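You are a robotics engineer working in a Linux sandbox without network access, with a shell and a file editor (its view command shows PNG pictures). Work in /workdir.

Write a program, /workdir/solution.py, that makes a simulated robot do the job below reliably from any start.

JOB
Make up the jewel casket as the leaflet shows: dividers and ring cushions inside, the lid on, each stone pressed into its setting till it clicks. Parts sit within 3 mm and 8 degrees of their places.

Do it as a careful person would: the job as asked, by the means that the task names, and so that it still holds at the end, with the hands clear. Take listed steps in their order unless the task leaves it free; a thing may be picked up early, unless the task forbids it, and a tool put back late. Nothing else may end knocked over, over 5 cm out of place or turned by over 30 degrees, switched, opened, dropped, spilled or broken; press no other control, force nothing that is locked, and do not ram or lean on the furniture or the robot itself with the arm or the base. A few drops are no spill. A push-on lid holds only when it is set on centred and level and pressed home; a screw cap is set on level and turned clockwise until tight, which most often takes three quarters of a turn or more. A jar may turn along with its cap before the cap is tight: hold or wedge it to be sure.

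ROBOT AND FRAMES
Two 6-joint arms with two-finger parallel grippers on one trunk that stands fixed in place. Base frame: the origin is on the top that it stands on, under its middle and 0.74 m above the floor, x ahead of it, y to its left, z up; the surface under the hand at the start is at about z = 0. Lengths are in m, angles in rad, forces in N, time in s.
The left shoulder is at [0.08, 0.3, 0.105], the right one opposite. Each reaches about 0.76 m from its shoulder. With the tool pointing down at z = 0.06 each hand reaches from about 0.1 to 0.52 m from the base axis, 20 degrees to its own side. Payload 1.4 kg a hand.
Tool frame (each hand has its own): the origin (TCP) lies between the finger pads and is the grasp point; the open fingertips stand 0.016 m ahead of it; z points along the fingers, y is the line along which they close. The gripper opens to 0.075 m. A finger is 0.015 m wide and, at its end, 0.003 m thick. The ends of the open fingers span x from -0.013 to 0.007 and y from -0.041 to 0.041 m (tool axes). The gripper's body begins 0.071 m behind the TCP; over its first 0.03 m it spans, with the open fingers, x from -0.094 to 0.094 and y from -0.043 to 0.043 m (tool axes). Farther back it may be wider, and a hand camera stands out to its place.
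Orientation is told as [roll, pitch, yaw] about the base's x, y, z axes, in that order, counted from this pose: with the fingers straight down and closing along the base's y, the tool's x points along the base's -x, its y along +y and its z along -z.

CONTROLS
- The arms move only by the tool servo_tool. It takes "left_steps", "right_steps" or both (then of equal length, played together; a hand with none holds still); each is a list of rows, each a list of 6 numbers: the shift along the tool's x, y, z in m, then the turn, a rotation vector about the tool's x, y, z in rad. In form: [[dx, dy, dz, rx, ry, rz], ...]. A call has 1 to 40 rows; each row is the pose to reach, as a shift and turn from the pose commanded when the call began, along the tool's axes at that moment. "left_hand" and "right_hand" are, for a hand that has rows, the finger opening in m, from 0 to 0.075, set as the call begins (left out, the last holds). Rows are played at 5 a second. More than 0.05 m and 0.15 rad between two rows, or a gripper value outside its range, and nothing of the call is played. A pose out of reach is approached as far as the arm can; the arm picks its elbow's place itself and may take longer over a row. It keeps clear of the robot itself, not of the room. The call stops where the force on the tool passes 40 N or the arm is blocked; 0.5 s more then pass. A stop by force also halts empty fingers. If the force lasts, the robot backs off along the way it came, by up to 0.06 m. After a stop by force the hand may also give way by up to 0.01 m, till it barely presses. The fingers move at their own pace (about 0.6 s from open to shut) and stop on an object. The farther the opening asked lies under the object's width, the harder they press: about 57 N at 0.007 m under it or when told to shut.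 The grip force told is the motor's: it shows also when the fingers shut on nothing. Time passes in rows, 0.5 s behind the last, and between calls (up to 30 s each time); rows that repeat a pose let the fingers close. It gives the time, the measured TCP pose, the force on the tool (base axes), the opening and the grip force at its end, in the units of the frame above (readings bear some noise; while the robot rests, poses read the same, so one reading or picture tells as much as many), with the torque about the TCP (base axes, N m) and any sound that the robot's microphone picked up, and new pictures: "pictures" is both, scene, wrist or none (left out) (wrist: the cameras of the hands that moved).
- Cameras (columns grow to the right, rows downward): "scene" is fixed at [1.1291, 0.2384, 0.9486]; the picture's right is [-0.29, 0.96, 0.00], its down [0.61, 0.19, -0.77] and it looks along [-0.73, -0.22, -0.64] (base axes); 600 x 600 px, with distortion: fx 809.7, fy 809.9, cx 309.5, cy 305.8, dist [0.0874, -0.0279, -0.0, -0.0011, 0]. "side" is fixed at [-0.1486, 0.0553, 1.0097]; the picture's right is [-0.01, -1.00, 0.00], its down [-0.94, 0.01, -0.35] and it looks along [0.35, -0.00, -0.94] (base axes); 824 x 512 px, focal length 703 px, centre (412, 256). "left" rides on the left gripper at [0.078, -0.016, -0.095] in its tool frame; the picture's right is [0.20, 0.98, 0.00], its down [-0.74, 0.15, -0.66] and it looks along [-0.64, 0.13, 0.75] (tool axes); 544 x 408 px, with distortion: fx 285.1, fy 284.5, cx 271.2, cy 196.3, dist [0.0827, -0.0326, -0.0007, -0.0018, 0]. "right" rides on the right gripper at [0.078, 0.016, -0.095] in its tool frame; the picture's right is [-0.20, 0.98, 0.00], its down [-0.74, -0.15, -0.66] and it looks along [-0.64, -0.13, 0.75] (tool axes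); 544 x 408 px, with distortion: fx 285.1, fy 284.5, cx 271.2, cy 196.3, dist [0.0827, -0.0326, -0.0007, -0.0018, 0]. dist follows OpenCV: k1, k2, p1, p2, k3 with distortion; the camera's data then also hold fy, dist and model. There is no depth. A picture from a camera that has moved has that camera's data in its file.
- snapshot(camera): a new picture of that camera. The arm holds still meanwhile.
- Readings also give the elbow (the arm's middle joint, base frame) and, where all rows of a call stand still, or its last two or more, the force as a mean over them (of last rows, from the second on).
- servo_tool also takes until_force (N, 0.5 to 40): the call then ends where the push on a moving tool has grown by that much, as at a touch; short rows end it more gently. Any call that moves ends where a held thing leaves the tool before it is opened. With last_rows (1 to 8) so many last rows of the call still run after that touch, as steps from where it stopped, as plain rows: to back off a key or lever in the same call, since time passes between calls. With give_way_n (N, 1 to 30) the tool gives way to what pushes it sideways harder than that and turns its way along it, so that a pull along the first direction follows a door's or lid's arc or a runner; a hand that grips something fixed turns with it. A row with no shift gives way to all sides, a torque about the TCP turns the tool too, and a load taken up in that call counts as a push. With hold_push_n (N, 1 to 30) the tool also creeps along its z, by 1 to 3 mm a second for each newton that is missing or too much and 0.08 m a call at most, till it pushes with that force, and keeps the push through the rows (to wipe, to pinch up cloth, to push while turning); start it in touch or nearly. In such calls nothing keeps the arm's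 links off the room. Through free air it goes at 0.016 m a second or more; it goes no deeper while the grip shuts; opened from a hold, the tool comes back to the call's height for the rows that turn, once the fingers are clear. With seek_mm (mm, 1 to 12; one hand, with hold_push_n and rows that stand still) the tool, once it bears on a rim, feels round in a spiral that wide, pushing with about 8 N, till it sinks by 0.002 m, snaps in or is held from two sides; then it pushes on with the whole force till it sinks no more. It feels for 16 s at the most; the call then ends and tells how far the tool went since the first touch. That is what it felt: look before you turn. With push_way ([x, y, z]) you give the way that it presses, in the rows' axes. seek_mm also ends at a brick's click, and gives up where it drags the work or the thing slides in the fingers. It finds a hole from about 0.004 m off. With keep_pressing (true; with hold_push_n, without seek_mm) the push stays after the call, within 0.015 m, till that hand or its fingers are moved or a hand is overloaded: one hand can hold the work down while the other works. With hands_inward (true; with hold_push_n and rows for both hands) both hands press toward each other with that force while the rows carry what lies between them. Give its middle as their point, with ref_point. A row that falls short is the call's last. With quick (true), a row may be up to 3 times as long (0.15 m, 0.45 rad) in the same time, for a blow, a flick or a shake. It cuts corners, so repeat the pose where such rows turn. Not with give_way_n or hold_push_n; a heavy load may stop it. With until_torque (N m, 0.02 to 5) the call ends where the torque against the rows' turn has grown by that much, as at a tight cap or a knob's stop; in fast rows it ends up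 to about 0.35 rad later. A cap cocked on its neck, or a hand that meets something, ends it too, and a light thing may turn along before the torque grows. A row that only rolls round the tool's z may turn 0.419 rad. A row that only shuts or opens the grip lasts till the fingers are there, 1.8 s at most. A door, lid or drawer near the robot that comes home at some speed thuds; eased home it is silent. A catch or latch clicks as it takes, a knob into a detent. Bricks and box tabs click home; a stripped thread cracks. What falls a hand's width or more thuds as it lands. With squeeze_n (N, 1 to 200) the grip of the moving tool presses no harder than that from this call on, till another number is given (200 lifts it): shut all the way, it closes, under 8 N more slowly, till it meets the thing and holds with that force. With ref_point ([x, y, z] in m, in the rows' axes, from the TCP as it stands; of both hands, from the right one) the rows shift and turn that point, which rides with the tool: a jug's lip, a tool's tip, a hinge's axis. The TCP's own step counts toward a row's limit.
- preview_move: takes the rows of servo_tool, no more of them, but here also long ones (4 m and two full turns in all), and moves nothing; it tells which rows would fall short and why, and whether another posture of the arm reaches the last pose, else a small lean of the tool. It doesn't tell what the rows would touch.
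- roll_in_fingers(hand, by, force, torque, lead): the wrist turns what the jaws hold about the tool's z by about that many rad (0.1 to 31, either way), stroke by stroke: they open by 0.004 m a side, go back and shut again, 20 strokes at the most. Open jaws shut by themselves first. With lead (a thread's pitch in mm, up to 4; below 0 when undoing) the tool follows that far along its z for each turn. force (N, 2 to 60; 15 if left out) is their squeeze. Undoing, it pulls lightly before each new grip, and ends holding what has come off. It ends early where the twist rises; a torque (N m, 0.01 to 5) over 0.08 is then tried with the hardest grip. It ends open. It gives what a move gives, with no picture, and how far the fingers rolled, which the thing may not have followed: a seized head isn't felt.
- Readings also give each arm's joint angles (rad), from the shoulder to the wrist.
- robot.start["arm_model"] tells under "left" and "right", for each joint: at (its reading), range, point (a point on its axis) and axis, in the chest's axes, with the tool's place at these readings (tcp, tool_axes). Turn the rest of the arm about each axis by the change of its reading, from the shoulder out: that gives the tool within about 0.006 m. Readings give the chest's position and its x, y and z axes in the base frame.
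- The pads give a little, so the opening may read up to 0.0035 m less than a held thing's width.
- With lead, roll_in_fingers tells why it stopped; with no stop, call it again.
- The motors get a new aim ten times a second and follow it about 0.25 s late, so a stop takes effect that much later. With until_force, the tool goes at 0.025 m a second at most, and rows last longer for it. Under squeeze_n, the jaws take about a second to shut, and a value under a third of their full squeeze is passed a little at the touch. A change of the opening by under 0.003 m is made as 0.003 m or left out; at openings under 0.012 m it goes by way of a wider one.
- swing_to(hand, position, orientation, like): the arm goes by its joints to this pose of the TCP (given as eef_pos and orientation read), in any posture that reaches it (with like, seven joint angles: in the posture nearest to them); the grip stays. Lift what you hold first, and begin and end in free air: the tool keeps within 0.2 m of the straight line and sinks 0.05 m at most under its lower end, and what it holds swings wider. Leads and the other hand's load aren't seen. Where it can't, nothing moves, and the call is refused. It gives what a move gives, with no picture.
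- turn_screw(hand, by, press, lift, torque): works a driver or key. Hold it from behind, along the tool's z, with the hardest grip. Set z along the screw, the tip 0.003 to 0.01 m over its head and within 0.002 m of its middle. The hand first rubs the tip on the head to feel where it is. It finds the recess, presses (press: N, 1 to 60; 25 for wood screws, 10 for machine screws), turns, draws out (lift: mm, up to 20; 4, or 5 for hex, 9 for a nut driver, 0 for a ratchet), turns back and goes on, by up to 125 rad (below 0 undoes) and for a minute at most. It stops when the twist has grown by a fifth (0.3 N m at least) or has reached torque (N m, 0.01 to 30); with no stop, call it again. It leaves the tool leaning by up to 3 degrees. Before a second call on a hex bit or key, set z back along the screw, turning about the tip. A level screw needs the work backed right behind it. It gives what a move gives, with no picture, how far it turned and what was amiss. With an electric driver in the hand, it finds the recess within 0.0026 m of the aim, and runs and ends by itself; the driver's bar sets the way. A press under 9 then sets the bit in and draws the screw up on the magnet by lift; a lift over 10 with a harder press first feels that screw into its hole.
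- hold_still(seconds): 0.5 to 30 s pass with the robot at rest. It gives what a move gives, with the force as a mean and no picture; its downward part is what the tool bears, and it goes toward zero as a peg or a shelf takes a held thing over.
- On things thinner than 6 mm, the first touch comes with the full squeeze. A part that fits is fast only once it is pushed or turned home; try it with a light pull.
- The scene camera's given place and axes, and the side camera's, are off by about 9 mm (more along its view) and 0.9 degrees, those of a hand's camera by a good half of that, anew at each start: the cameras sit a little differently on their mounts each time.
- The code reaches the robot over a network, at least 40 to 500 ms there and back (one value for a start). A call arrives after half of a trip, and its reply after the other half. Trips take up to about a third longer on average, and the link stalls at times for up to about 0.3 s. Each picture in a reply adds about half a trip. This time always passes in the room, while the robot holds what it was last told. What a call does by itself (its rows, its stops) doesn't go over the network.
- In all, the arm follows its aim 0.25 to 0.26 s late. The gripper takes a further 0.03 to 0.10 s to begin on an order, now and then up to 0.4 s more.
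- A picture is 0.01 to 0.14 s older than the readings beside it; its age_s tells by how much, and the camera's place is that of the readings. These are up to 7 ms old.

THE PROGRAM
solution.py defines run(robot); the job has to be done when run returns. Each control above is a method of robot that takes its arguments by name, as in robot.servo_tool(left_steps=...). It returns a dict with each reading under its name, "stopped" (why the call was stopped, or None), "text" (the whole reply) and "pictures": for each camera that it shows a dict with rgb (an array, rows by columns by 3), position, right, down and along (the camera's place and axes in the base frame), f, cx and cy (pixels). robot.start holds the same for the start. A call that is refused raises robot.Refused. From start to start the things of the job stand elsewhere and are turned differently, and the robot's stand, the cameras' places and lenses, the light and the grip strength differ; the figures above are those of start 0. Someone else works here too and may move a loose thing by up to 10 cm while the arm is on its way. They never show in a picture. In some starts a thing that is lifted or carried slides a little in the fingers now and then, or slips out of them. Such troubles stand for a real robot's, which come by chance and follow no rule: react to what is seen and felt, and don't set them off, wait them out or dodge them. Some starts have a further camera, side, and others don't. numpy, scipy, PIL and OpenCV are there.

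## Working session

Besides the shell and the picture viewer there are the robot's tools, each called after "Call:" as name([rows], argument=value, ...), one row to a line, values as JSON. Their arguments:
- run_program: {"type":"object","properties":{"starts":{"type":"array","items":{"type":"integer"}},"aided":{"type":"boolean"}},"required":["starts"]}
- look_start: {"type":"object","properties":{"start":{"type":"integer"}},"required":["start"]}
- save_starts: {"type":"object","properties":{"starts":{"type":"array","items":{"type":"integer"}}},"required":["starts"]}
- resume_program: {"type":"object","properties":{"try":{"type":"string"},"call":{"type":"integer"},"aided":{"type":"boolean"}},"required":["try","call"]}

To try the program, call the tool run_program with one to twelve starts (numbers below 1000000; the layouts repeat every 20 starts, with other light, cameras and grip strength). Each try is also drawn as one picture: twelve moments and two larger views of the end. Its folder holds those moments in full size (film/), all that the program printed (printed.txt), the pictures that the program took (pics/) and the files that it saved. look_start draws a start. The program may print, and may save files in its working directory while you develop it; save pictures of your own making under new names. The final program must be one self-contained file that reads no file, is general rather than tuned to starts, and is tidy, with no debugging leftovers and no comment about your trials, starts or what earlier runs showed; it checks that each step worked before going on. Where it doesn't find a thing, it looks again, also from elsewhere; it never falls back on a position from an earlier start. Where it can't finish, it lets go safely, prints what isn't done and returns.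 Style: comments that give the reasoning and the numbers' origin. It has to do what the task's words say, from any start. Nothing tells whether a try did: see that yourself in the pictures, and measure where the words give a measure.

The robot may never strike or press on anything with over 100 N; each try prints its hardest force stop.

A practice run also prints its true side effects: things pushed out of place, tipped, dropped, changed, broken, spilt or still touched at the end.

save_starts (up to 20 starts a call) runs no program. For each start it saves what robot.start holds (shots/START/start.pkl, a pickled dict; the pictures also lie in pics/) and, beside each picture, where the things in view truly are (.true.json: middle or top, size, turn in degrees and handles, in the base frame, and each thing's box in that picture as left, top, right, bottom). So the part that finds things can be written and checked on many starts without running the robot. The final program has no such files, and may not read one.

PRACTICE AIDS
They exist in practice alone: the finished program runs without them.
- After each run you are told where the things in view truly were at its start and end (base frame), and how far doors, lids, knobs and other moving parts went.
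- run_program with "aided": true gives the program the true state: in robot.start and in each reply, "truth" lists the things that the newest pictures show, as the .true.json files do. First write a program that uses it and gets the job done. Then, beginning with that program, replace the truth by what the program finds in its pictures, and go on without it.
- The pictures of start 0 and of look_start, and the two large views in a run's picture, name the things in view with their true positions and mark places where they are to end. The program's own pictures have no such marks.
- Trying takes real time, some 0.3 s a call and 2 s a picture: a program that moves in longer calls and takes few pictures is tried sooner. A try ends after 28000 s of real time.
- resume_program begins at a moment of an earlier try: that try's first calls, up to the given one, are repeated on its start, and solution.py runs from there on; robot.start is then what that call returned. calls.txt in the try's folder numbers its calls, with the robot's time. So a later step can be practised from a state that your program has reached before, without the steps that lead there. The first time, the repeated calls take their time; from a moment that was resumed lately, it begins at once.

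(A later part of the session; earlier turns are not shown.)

```bash
cd /workdir; wc -l src/*; ls runs 2>/dev/null | tail; ls
```

```text
   272 src/10_shapes.py
   297 src/20_vision.py
   150 src/25_blobs.py
   193 src/30_model.py
   371 src/40_arm.py
   369 src/50_parts.py
   314 src/60_bench.py
   211 src/70_planner.py
   354 src/80_job.py
  2531 total
025_start125
026_start105
026_start25
026_start45
026_start5
026_start65
026_start85
027_start25
028_start25
029_start25
__pycache__
dev
pics
runs
shots
solution.py
src
start0
tmp
```

```bash
cd /workdir; cat src/40_arm*
```

```text
# ---------------------------------------------------------------- moving an arm

WIDE_OPEN = 0.075
TRAVEL_HEIGHT = 0.115  # the fingertips then pass 2 cm over a stone on the knob of the closed lid
FREE_RADIUS = 0.165  # from the arm's first axis; nearer, a rolling hand may meet the shoulder
LIMIT_MARGIN = 0.025  # rad kept from a joint's end, so that small corrections remain possible
STIFFNESS = np.array([80, 80, 80, 10, 10, 10.0])  # N m per rad, from each joint's give under load
STEP = 2.5 * MM  # a little more than the joints' friction swallows
MOST_LAG = np.r_[3 * MM, 3 * MM, 2.5 * MM, np.full(3, 1.2 * DEG)]  # about 1.5 N and 0.2 N m
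RUBBING_LAG = MOST_LAG * (3, 3, 1, 1, 1, 1)


class Trouble(Exception):
    """A step did not work out; the text says what was seen or felt."""


def between(start, end, share):
    """The pose at this share of the straight way from one pose to another."""
    return start @ from_twist(np.multiply.outer(share, to_twist(inverse(start) @ end)))


class Arm:
    """One arm with its hand and camera. Its poses are the true ones, in the bench frame."""

    def __init__(self, robot, side):
        self.robot, self.side = robot, side
        self.chain = Chain(robot.start['arm_model'][side], np.array(robot.start['chest position']))
        self.calibration = Calibration(self.chain)
        self.reply = robot.start
        self.angles = self._read_angles()
        self.aim = self.angles  # where the arm would be if nothing held it back
        self.thrust = np.zeros(6)  # the part of the aim that is meant as a push
        self.heard = ''
        self.fell_short = False
        self.load = None  # the part in the fingers
        self.load_gap = 0.0  # the opening at which they closed on it
        picture = robot.start['pictures'][side]
        axes = np.column_stack([picture[key] for key in ('right', 'down', 'along')])
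        camera = pose(picture['position'], Rotation.from_matrix(axes).as_rotvec())
        self.mount = inverse(self.chain.forward(self.angles)[0]) @ camera
        self.stated_lens = self.mount[:3, 3]
        self.mount_doubt = spread(np.array([6, 5, 9]) * MM, 0.35 * DEG)
        self.mount_views = []
        self.gain = np.ones(3)
        self.placed = False  # whether it knows where the bench is
        view = View(picture, self.gain)
        self._calibrate_mount(view)
        # The fingers serve as a grey card until the mat is found.
        view.camera = self.mount
        fingers = view.without([solid.corners for solid in finger_solids(self.gap)[:4]], 0).blocked
        self.gain = FINGER_COLOUR / np.median(view.rgb[cv2.erode(fingers, np.ones((5, 5))) > 0], axis=0)

    def _read_angles(self):
        """The joint angles behind the read pose, which has more digits than they have."""
        roll, pitch, yaw = self.reply[self.side + '_orientation']
        rough = np.array(self.reply[self.side + '_joint angles'])[JOINTS]
        read = tool_pose(self.reply[self.side + '_eef_pos'], yaw, pitch, roll)
        exact, found = self.chain.solve(read, rough)
        return exact if found else rough

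    @property
    def tool(self):
        return self.calibration.tool(self.angles)

    @property
    def gap(self):
        return self.reply[self.side + '_finger_gap']

    @property
    def clicked(self):
        """Whether a stone has snapped into its setting, and has not popped out again since."""
        return self.heard.rfind('snap') > self.heard.rfind('pop')

    @property
    def foot(self):
        """Where the arm's first axis stands."""
        return apply(self.calibration.ends()[0], self.chain.points[0]) * (1, 1, 0)

    def hand(self, gap=WIDE_OPEN):
        return np.vstack([hand_points(gap), HAND_CAMERA + self.mount[:3, 3]])

    # ------------------------------------------------------------ postures

    def reach(self, tools, gap=WIDE_OPEN):
        """Readings for some poses, the least that a joint can still turn there, and the room
        between the hand and either arm."""
        angles, margins = self.calibration.angles_for(tools)
        room = self.chain.apart(angles)
        near = (margins > 0) & (length((tools[:, :3, 3] - self.foot)[:, :2]) < 0.24)
        own = self.chain.room(angles[near], hand_points(gap), self.stated_lens)
        room[near] = np.minimum(room[near], own)
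        return angles, margins, room

    def room_at(self, tool):
        """How much nearer to its own base than a pose the robot would let the hand go, up to
        12 mm. Where the estimate leaves a doubt, the robot is asked; but only from near by, since
        the preview starts from the command, which the arm's sag sets off from the readings."""
        most = 12 * MM
        if length(tool[:3, 3] - self.tool[:3, 3]) > 0.12 or self.reach(tool[None], 0.02)[2][0] > 0.016:
            return most
        inward = unit((self.foot - tool[:3, 3]) * (1, 1, 0))
        stations = [self.posture(self._station(place)) for place in (self.tool, tool)]
        path = np.vstack([self.angles, np.linspace(*stations, 4),
                          self.calibration.angles_for(pose(np.outer((-0.03, most), inward)) @ tool)[0]])
        places = self.chain.forward(path)[0]
        rows = to_twist(inverse(places[0]) @ places[1:])
        text = self.robot.preview_move(**{self.side + '_steps': rows.tolist()})['text']
        short = re.search(r'\(row (\d+):.*?short by ([\d.]+) m', text)
        note('      preview', None, None, short=short and short.groups())  #D
        if short is None:
            return most
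        return most - float(short[2]) if int(short[1]) == len(rows) else -most

    def posture(self, target, margin=LIMIT_MARGIN):
        """Readings for a pose, or for the nearest with the same TCP. The wrist's pitch ends at
        88 degrees, so high or far away the fingers have to point outward."""
        axis = unit(np.cross(target[:3, 3] - self.foot, UP))
        leans = np.arange(0, 70, 2)[:, None] * DEG
        leaning = pose(target[:3, 3], axis * leans) @ pose(-target[:3, 3]) @ target
        angles, margins = self.calibration.angles_for(leaning)
        low, high = self.calibration.limits()
        angles[:, 5] = np.clip(angles[:, 5], low[5] + 0.03, high[5] - 0.03)
        usable = (margins != -1) & (self.calibration.margin(angles) > margin)
        if not usable.any():
            raise Trouble(f'the {self.side} arm cannot reach that far')
        return angles[usable.argmax()]

    def aim_at(self, point, distance, roll=0.0):
        """Readings that point the fingers at a point from this far, as upright as possible, or
        None. The camera's clearest view is of what lies that way."""
        outward = point - self.foot
        leans = np.arange(0, 55, 5)[:, None] * DEG
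        tools = (pose(point, unit(np.cross(outward, UP)) * leans)
                 @ tool_pose(UP * distance, np.arctan2(outward[1], outward[0]) + roll))
        angles, margins, room = self.reach(tools)
        usable = (margins > LIMIT_MARGIN) & (room > 0) & (tools[:, 2, 3] > TRAVEL_HEIGHT - 5 * MM)
        return angles[usable.argmax()] if usable.any() else None

    def _joint_steps(self, start, end, stride):
        """Even steps between two postures, short enough for servo_tool's 0.05 m and 0.15 rad."""
        probes = self.chain.forward(np.linspace(start, end, 9))[0]
        moves = to_twist(inverse(probes[:-1]) @ probes[1:])
        count = 8 * max(length(moves[:, :3]).max() / stride, length(moves[:, 3:]).max() / 0.13)
        return list(np.linspace(start, end, int(count) + 2)[1:])

    def _route(self, stations):
        """Readings that lead by the joints through some postures without sagging on the way."""
        path = [self.angles]
        for station in stations:
            for step in self._joint_steps(path[-1], station, 0.1):
                place = self.calibration.tool(step)
                sagging = TRAVEL_HEIGHT - 5 * MM - place[2, 3]
                lifted = self.posture(raised(place, sagging)) if sagging > 0 else step
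                path += self._joint_steps(path[-1], lifted, 0.035)
        return path[1:]

    # ------------------------------------------------------------ calls to the robot

    def _take_in(self, reply):
        self.reply, before = reply, self.angles
        self.angles = self._read_angles()
        self.calibration.travel(self.angles - before)
        self.heard += str(reply.get('heard') or '')
        self.fell_short = any('out of reach' in key for key in reply)
        if reply['stopped'] or self.fell_short:  # the command then ends where the arm does
            self.aim, self.thrust = self.angles, np.zeros(6)
        if self.load is not None and (self.gap < self.load_gap / 2
                                      or 'left the tool' in str(reply['stopped'])):
            part = self.unload()
            part.place = level(part.place, MAT_TOP)  # the search for it begins straight below
            raise Trouble('it slipped out of the fingers')
        if reply['stopped']:
            raise Trouble(f'the {self.side} arm was {reply["stopped"]}')

    def unload(self):
        """Notes that the fingers no longer hold their part, and gives it."""
        part, self.load = self.load, None
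        part.place, part.hold, part.seen_from = self.tool @ part.hold, None, np.inf
        return part

    def rest(self):
        self._take_in(self.robot.hold_still(seconds=0.5))

    def send(self, rows, gap=None, **options):
        """One call of servo_tool."""
        options[self.side + '_steps'] = np.asarray(rows, float).tolist()
        if gap is not None:
            options[self.side + '_hand'] = float(np.clip(gap, 0, WIDE_OPEN))
        self._take_in(self.robot.servo_tool(**options))

    def set_gap(self, gap, **options):
        """Moves the fingers and waits for them at rest, since the arm trembles during rows."""
        self.send(np.zeros((1, 6)), gap, **options)
        for _ in range(5):
            before = self.gap
            self.rest()
            note('      gap', None, None, want=round(gap * 1e3, 1), before=round(before * 1e3, 1), now=round(self.gap * 1e3, 1))  #D
            if abs(self.gap - before) < 0.3 * MM:
                break

    def _follow(self, path, **options):
        """Plays a list of joint readings. Rows count from the last command."""
        for first in range(0, len(path), 20):
            steps = np.array(path[first:first + 20])
            origin = inverse(self.chain.forward(self.aim)[0])
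            self.aim = steps[-1]
            self.send(to_twist(origin @ self.chain.forward(steps)[0]), **options)
            if self.fell_short:
                note('  short', None, None, text=self.reply['text'].split('arm can: ')[-1][:130])  #D
                break

    def _fly(self, path, **options):
        """In free air the rows are counted from the read pose, which cancels the sag so far."""
        self.aim, self.thrust = self.angles + self.thrust, np.zeros(6)
        self._follow(path, **options)

    # ------------------------------------------------------------ through free air

    def move(self, target, stride=0.015, **options):
        """Goes straight to a pose, with the fingers leaning where the reach requires it."""
        start, path = self.tool, [self.angles]
        count = int(length(target[:3, 3] - start[:3, 3]) / stride) + 1
        for place in between(start, target, np.arange(1, count) / count):
            with contextlib.suppress(Trouble):  # the joints' own way bridges such a stretch
                path += self._joint_steps(path[-1], self.posture(place, 0.003), 1.3 * stride)
        path += self._joint_steps(path[-1], self.posture(target, 0.003), 1.3 * stride)
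        self._fly(path[1:], **options)

    def _station(self, place):
        """The nearest pose at which the hand can swing and roll freely."""
        outward = (place[:3, 3] - self.foot) * (1, 1, 0)
        return pose(unit(outward) * max(FREE_RADIUS - length(outward), 0)
                    + UP * max(TRAVEL_HEIGHT - place[2, 3], 0)) @ place

    def rise(self):
        station = self._station(self.tool)
        shift = station[:3, 3] - self.tool[:3, 3]
        if length(shift[:2]) > 4 * MM and self.tool[2, 3] < 0.045:  # still among the parts
            self.move(raised(self.tool, 20 * MM))
        if length(shift) > 4 * MM:
            self.move(station, stride=0.02)
            if self.fell_short:  # the shoulder overhangs the hand
                self.move(pose(shift * (0.4, 0.4, 0)) @ self.tool)
                self.move(station, stride=0.02)

    def swing(self, angles, obstacles, **options):
        """Goes to a posture above all that lies on the bench. The joints' own way is an arc; if
        that comes near something tall, the hand goes by a point nearer to the shoulder."""
        self.rise()
        hand = self.hand()
        halfway = self.calibration.tool((self.angles + angles) / 2)
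        inward = unit((self.foot - halfway[:3, 3]) * (1, 1, 0))
        routes = []
        for detour in (0, 0.04, 0.08, -0.05):
            via = self._station(pose(inward * detour + UP * 0.02) @ halfway)
            with contextlib.suppress(Trouble):
                path = self._route([self.posture(via), angles] if detour else [angles])
                room = clearance(self.calibration.tool(np.array(path)), hand, obstacles)
                routes.append((room.min(), path))
                if room.min() > min(0.015, room[0], room[-1]) - MM:
                    break
        if not routes:
            raise Trouble(f'the {self.side} arm finds no way there')
        self._fly(max(routes, key=lambda route: route[0])[1], **options)

    def travel(self, target, obstacles, **options):
        """Goes to a pose from above."""
        self.swing(self.posture(self._station(target)), obstacles, **options)
        self.move(target, stride=0.02)

    # ------------------------------------------------------------ in and near touch

    def creep(self, target, force=0.0, most_lag=MOST_LAG):
        """A small, exact move that is safe in touch, with a downward push in N.

        Friction leaves the arm short of its aim, so that lag is added to the next aim; but only
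        up to a limit, lest the push on whatever blocks the way add up. The push itself comes
        from aiming each joint as far ahead as its stiffness needs for its share of the force.
        """
        slope = self.chain.jacobian(self.angles)[1]
        lag = np.clip(slope @ (self.aim - self.thrust - self.angles), -most_lag, most_lag)
        angles, margin = self.calibration.angles_for(target, self.angles)
        if margin < -0.03:
            raise Trouble(f'the {self.side} arm cannot reach that far')
        self.thrust = -force * slope[2] / STIFFNESS
        aim = angles + np.linalg.solve(slope, lag) + self.thrust
        self._follow(self._joint_steps(self.aim, aim, 0.012))

    def ease(self):
        """Takes every push back; else the hand would spring as soon as the fingers open."""
        path = self._joint_steps(self.aim, self.angles, 0.012)
        self.thrust = np.zeros(6)
        self._follow(path)

    def lower(self, target, feel=(), push=1.0):
        """Goes down to a pose in small steps. As no joint reverses on the way, the tool keeps
        within 0.3 mm of the line. Where it comes to bear on something, it adds the push (N), and
        then rubs toward each shift in feel until it sinks again. Gives the height that is left."""
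        shifts, aside, stalls = iter(feel), np.zeros(3), 0
        left = lowest = self.tool[2, 3] - target[2, 3]
        for _ in range(150):
            if left < 0.5 * MM or (stalls >= 2 and left < 1.2 * MM):
                break
            if stalls > 1 and stalls % 3 == 1:
                aside = next(shifts, None)
                if aside is None:
                    break
            step = np.clip(0.6 * left, MM, STEP)  # a joint that sticks jumps by two steps later
            self.creep(pose(aside + UP * max(left - step, 0)) @ target, push * (stalls >= 2),
                       RUBBING_LAG if stalls >= 4 else MOST_LAG)
            left = self.tool[2, 3] - target[2, 3]
            note('      lower', self, target, sunk=round((lowest - left) * 1e3, 1), aside=aside * 1e3)  #D
            stalls = 0 if lowest - left > step / 4 else stalls + 1
            lowest = min(lowest, left)
            if stalls == 0 and aside.any():
                aside = (self.tool[:3, 3] - target[:3, 3]) * (1, 1, 0)
        return left

    # ------------------------------------------------------------ the camera

    def _view(self, picture, tool, gap):
        view = View(picture, self.gain)
        view.camera = tool @ self.mount
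        hand = [solid.corners for solid in finger_solids(gap)] + [HAND_FACE]
        return view.without([apply(tool, corners) for corners in hand], 3)

    def picture(self):
        """A view from the hand's camera, posed as the calibration expects."""
        self.rest()
        picture = self.robot.snapshot(camera=self.side)['pictures'][self.side]
        self._calibrate_mount(View(picture, self.gain))
        return self._view(picture, self.tool, self.gap)

    def blank_view(self):
        """The geometry of a view with open fingers, in the tool frame, for planning."""
        return self._view(self.robot.start['pictures'][self.side], np.eye(4), WIDE_OPEN)

    def _calibrate_mount(self, view):
        """The camera sits up to 2 cm off its stated place; the empty fingers show where. That is
        too far for one search, so the first fit starts from all round. A few more views, at
        other openings, then fix the place to about 0.1 mm."""
        opening = round(self.gap, 2)
        if self.load is not None or self.gap < 0.015 or self.mount_views.count(opening) >= 2:
            return
        view.camera = self.mount

        def fit_from(guess, reaches):
            return Fit([view], finger_solids(self.gap), guess, self.mount_doubt, reaches,
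                       hidden_on_fingers)

        guess = np.eye(4)
        if not self.mount_views:
            shifts = np.array(list(itertools.product((-8, 0, 8), (-6, 0, 6), (-13, 0, 13)))) * MM
            guess = max((fit_from(pose(shift), (20, 10, 4)) for shift in shifts),
                        key=lambda fit: fit.quality).place
        fit = fit_from(guess, (5, 3, 2, 2))
        note('    mount', None, None, side=self.side, share=round(fit.share, 2), at=(inverse(fit.place) @ self.mount)[:3, 3] * 1e3)  #D
        if fit.share > 0.65:
            self.mount, self.mount_doubt = inverse(fit.place) @ self.mount, fit.covariance
            self.mount_views.append(opening)

    def balance_colours(self, view):
        """Scales the colour channels so that the mat always looks the same, whatever the light."""
        colours, valid, points = view.plan(MAT_TOP, (0, 0), MAT_HALF - 0.01, 4 * MM)
        valid &= (np.abs(points[..., :2]) > (0.065, 0.09)).any(-1) & is_mat(colours)
        if valid.sum() > 100:
            change = MAT_COLOUR / np.median(colours[valid], axis=0)
            self.gain = self.gain * change
            view.rgb *= change.astype(np.float32)
```

```bash
cd /workdir; cat src/70_planner*
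```

```text
# ---------------------------------------------------------------- choosing grips and places

MOST_LEAN = 43 * DEG  # beyond it, the gripper's body reaches as low as the fingertips
SPARES = np.array([16, 7.5, 4.2]) * MM  # how much wider than a part the fingers open, by the room
RELEASE = 6 * MM  # how much wider they open to let go
HOVER = 30 * MM  # the height over a part or a seat from which the hand takes its aim

Pick = collections.namedtuple('Pick', 'score arm tool width gap direct lean')
Put = collections.namedtuple('Put', 'tool seat turn')


def lean_in(hold):
    """The angle between the fingers and the upright of the part that they hold."""
    return np.arccos(np.clip(-hold[..., 2, 2], -1, 1))


def release_height(kind, hold):
    """How high over its seat a part is let go. The fingers find no room beside a cushion, so
    they stay 2 mm over the dividers, and it falls the rest of the way."""
    tips = apply(inverse(hold), [(7 * MM, 0, FINGERTIP), (-5 * MM, 0, FINGERTIP)])[..., 2].min(-1)
    return (LONG_DIVIDER.size[2] + 2 * MM - tips) * (kind is CUSHION)


class Planner:
    """Chooses the arm, the grip and the place. A part that one grip cannot bring home, because it
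    lies on its side or out of one arm's reach, is set down on the mat on its way."""

    def __init__(self, bench):
        self.bench = bench

    @staticmethod
    def rate(arm, tools, gap, lead, obstacles):
        """Rates tool poses up to 1, by the room that the joints and the hand have left, and as
        -inf where they have too little, there or a lead higher up. The room toward the robot itself
        is only estimated, so a pose that seems to lack some of it is still a last resort."""
        scores = np.full(len(tools), -np.inf)
        index = np.flatnonzero(tools[:, 2, 2] < -np.cos(MOST_LEAN))
        if len(index):
            margins, room = np.minimum(*(arm.reach(raised(tools[index], up), gap)[1:] for up in (0, lead)))
            usable = (margins > LIMIT_MARGIN) & (room > -8 * MM)
            index, margins, room = index[usable], margins[usable], room[usable]
        if len(index):
            hand = arm.hand(gap)
            tips = apply(tools[index], (0, 0, FINGERTIP))[:, 2].min()
            # Heights are known best, so the fingertips may come closer to what lies below them.
            below = clearance(tools[index], hand, [o for o in obstacles if o.top < tips], 2 * MM)
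            beside = clearance(tools[index], hand, [o for o in obstacles if o.top >= tips], 8 * MM)
            quality = np.min([margins / 0.15, beside / (8 * MM), np.minimum(below / (2 * MM) + 0.2, 1),
                              np.interp(room / MM, (-8, 8, 28), (-1, 0.45, 1))], 0)
            scores[index] = np.where(np.minimum(below, beside) > 0.8 * MM, quality, -np.inf)
        return scores

    def _rate_puts(self, arm, part, holds, widths):
        """Tool poses and their scores for each hold, free seat and turn of the part."""
        kind, bench = part.kind, self.bench
        seats = bench.free_seats(kind)
        goals = np.array([bench.seat_pose(kind, seat) for seat in seats])[:, None] @ kind.turns
        holds = holds[:, None, None]
        tools = raised(goals @ inverse(holds), release_height(kind, holds))
        scores = self.rate(arm, tools.reshape(-1, 4, 4), max(widths) + RELEASE, kind.lead,
                           bench.obstacles(part)).reshape(tools.shape[:3])
        # The lid's pinch is weak against twisting, and the others' against a push from aside.
        scores[lean_in(holds[:, 0, 0]) > 25 * DEG] = -np.inf
        # Stretched out, the arm moves in jerks of some millimetres.
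        scores -= 4 * np.maximum(length((tools[..., :3, 3] - arm.foot)[..., :2]) - 0.38, 0)
        return tools, scores, seats

    def put(self, arm, part):
        """The best way to a seat with the part held as it is, or None."""
        if abs(part.hold[1, 2]) > np.sin(6 * DEG):
            return None
        tools, scores, seats = self._rate_puts(arm, part, part.hold[None], [arm.gap + MM])
        seat, turn = np.unravel_index(scores.argmax(), scores.shape[1:])
        if not np.isfinite(scores.max()):
            return None
        return Put(tools[0, seat, turn], seats[seat], part.kind.turns[turn])

    def prospects(self, part):
        """For each arm and grip, the score of the best way to a seat."""
        grips = part.kind.grips
        fine = [k for k, grip_ in enumerate(grips) if not grip_.rough and lean_in(grip_.pose) < 25 * DEG]
        holds = inverse(np.array([grips[k].pose for k in fine]))
        prospects = {arm: np.full(len(grips), -np.inf) for arm in self.bench.arms}
        for arm in self.bench.arms:
            scores = self._rate_puts(arm, part, holds, [grips[k].width for k in fine])[1]
            prospects[arm][fine] = scores.max((1, 2))
        return prospects

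    def pick(self, part, prospects, place=None, shunned=()):
        """The best way to take a part where it lies or would lie, or None. Ways like the shunned
        picks, which have failed, come last."""
        kind, obstacles = part.kind, self.bench.obstacles(part)
        place = part.place if place is None else place
        poses, widths, _, faults = (np.array(column) for column in zip(*kind.grips))
        picks = []
        for arm, spare, width in itertools.product(self.bench.arms, SPARES, set(widths)):
            if length(place[:3, 3] - arm.foot) > 0.62:
                continue
            own = np.tile(np.flatnonzero(widths == width), len(kind.turns))
            tools = place @ np.repeat(kind.turns, (widths == width).sum(), 0) @ poses[own]
            scores = self.rate(arm, tools, width + spare, 12 * MM, obstacles)
            direct = np.isfinite(prospects[arm][own])
            scores = np.where(direct, np.minimum(scores, prospects[arm][own]) + 3, scores)
            scores -= faults[own] + 0.3 * (spare < SPARES).sum()
            scores -= 0.12 * np.minimum(angle_between(arm.tool, tools), 1)  # saves turning about
            for failed in shunned:
                scores -= 2 * (failed.arm is arm) * (angle_between(failed.tool, tools) < 20 * DEG)
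            picks += [Pick(scores[k], arm, tools[k], width, width + spare, direct[k], lean_in(poses[own[k]]))
                      for k in np.argsort(-scores)[:25] if np.isfinite(scores[k])]
        return self._best_allowed(picks)

    @staticmethod
    def _best_allowed(picks):
        """The best pick, once those that the robot would cut short are marked down, or None."""
        best = None
        for pick in sorted(picks, key=lambda pick: -pick.score)[:60]:
            if best and best.score >= pick.score:
                break
            score = pick.score + np.interp(pick.arm.room_at(pick.tool) / MM, (-3, 3), (-8, 0), -np.inf)
            if score > (best.score if best else -np.inf):
                best = pick._replace(score=score)
        return best

    def _free_spots(self, part, arms):
        """Places on the mat with room for a part, those that both arms reach easily first."""
        spots = np.array(list(itertools.product(np.arange(-0.1, 0.101, 0.02),
                                                np.arange(-0.28, 0.281, 0.02), [MAT_TOP + 5 * MM])))
        reach = length(part.kind.size[:2])
        room = np.min([obstacle.distance(spots) for obstacle in self.bench.obstacles(part)
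                       if obstacle.top > MAT_TOP + MM], 0) - reach
        inside = (MAT_HALF - np.abs(spots[:, :2])).min(1) - reach
        strain = np.max([np.abs(length(spots - arm.foot) - 0.28) for arm in arms], 0)
        order = np.argsort(strain - 2 * np.minimum(room, 0.04))
        return [spots[k] * (1, 1, 0) for k in order if room[k] > 8 * MM and inside[k] > 0]

    def stop(self, arm, part):
        """The tool pose at which to set the held part down so that its next grip is a better one.

        Let go with up to 32 degrees of tilt, a stone or cushion falls on its foot (it tips over at
        about 45). If the hand cannot lean far enough for that, the part is laid on its side.
        """
        kind, prospects = part.kind, self.prospects(part)
        finishers = [other for other in self.bench.arms if np.isfinite(prospects[other]).any()]
        pitches = np.arange(-42, 43, 3) * DEG
        tilts = tilt_of(np.array([tool_pose((0, 0, 0), 0, pitch) for pitch in pitches]) @ part.hold)
        costs = np.where(tilts < (32 if len(kind.rests) > 1 else 6) * DEG, tilts,
                         1 + np.abs(tilts - 90 * DEG) if len(kind.rests) > 1 else np.inf)
        turned = np.array([[tool_pose((0, 0, 0), yaw, pitch) for pitch in pitches]
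                           for yaw in np.arange(0, 360, 20) * DEG]).reshape(-1, 4, 4)
        costs, held = np.tile(costs, len(turned) // len(pitches)), turned @ part.hold
        shifts = -apply(held, kind.middle)
        shifts[:, 2] = MAT_TOP - apply(held, kind.corners)[..., 2].min(1)
        helper = arm if arm in finishers or not finishers else finishers[0]
        options, obstacles = [], self.bench.obstacles(part)
        for spot in self._free_spots(part, [arm, helper])[:40:2]:
            tools = pose(spot + shifts) @ turned
            scores = self.rate(arm, tools, arm.gap + RELEASE + MM, 8 * MM, obstacles) / 6 - costs
            for k in np.argsort(-scores)[:12:3]:
                if not np.isfinite(scores[k]):
                    break
                lying = tools[k] @ part.hold
                upright = costs[k] < 1
                rest = flat(*spot[:2], MAT_TOP, yaw_of(lying)) if upright else lying
                pick = self.pick(part, prospects, rest)
                if pick:
                    good = pick.direct if upright else pick.lean < 66 * DEG
                    options.append((scores[k] + good + 0.2 * min(pick.score - 3 * pick.direct, 0.5), tools[k]))
                    if good and upright and pick.score > 3.3 and scores[k] + costs.min() > -0.25:
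                        return tools[k]
            if len(options) >= 24:
                break
        return max(options, key=lambda option: option[0])[1] if options else None

    def touch(self, arm, part, gap):
        """The tool pose that sets the fingertips on the middle of a seated part's top. On a divider
        they stand beside the crossing, and crosswise, since they would slide off its edge."""
        top, along = apply(part.place, UP * part.kind.size[2]), part.place[:3, 0] * (part.kind in DIVIDERS)
        tools = np.array([tool_pose(top + along * side * MM, yaw, pitch) for side in (-11, 11)
                          for yaw in np.arange(0, 360, 15) * DEG for pitch in np.arange(-24, 25, 6) * DEG])
        tools = pose(tools[:, :3, 3] - apply(tools, (MM, 0, FINGERTIP))) @ tools
        tools = raised(tools, top[2] - apply(tools, arm.hand(gap))[..., 2].min(1))
        others = [thing for thing in self.bench.obstacles(part) if thing.top > top[2] + 4 * MM]
        scores = (self.rate(arm, tools, gap, 12 * MM, others) - 3 * lean_in(tools)
                  + 2 * np.minimum(np.abs(tools[:, :3, 1] @ along), 0.75)
                  - angle_between(arm.tool, tools) / 4 - 5 * length(tools[:, :3, 3] - arm.tool[:3, 3]))
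        if not np.isfinite(scores.max()):
            raise Trouble('the fingers cannot get at its top')
        return tools[scores.argmax()]

    def side_view(self, arm, part, eyes, elevation=33 * DEG):
        """A tool pose from which the camera sees a part close, from low down, and from another side
        than the given eyes do. Outlines from two sides tell how the part lies."""
        obstacles, others = self.bench.obstacles(), self.bench.obstacles(part)
        tools = np.array([pose(part.middle, UP * yaw) @ tool_pose((-back, 0, height), 0, pitch)
                          for yaw in np.arange(0, 360, 20) * DEG for back in (0, 0.03)
                          for height in (0.04, 0.06, 0.085)
                          for pitch in np.array([-34, -20, 0, 20]) * DEG])
        scores = self.rate(arm, tools, WIDE_OPEN, 0, obstacles)
        scores[clearance(tools, arm.hand(), obstacles) < 0.012] = -np.inf
        view = arm.blank_view()
        for k in np.flatnonzero(np.isfinite(scores)):
            view.camera = tools[k] @ arm.mount
            sight = view.eye - part.middle
            apart = min([length(unit(sight) - unit(eye - part.middle)) for eye in eyes] + [0.85])
            scores[k] = (scores[k] / 2 + apart - abs(np.arcsin(unit(sight)[2]) - elevation)
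                         - 3 * length(sight) + 2 * part.share_in_sight(view, others))
        if not np.isfinite(scores.max()):
            raise Trouble(f'no camera gets near the {part.kind.name}')
        return tools[scores.argmax()]
```

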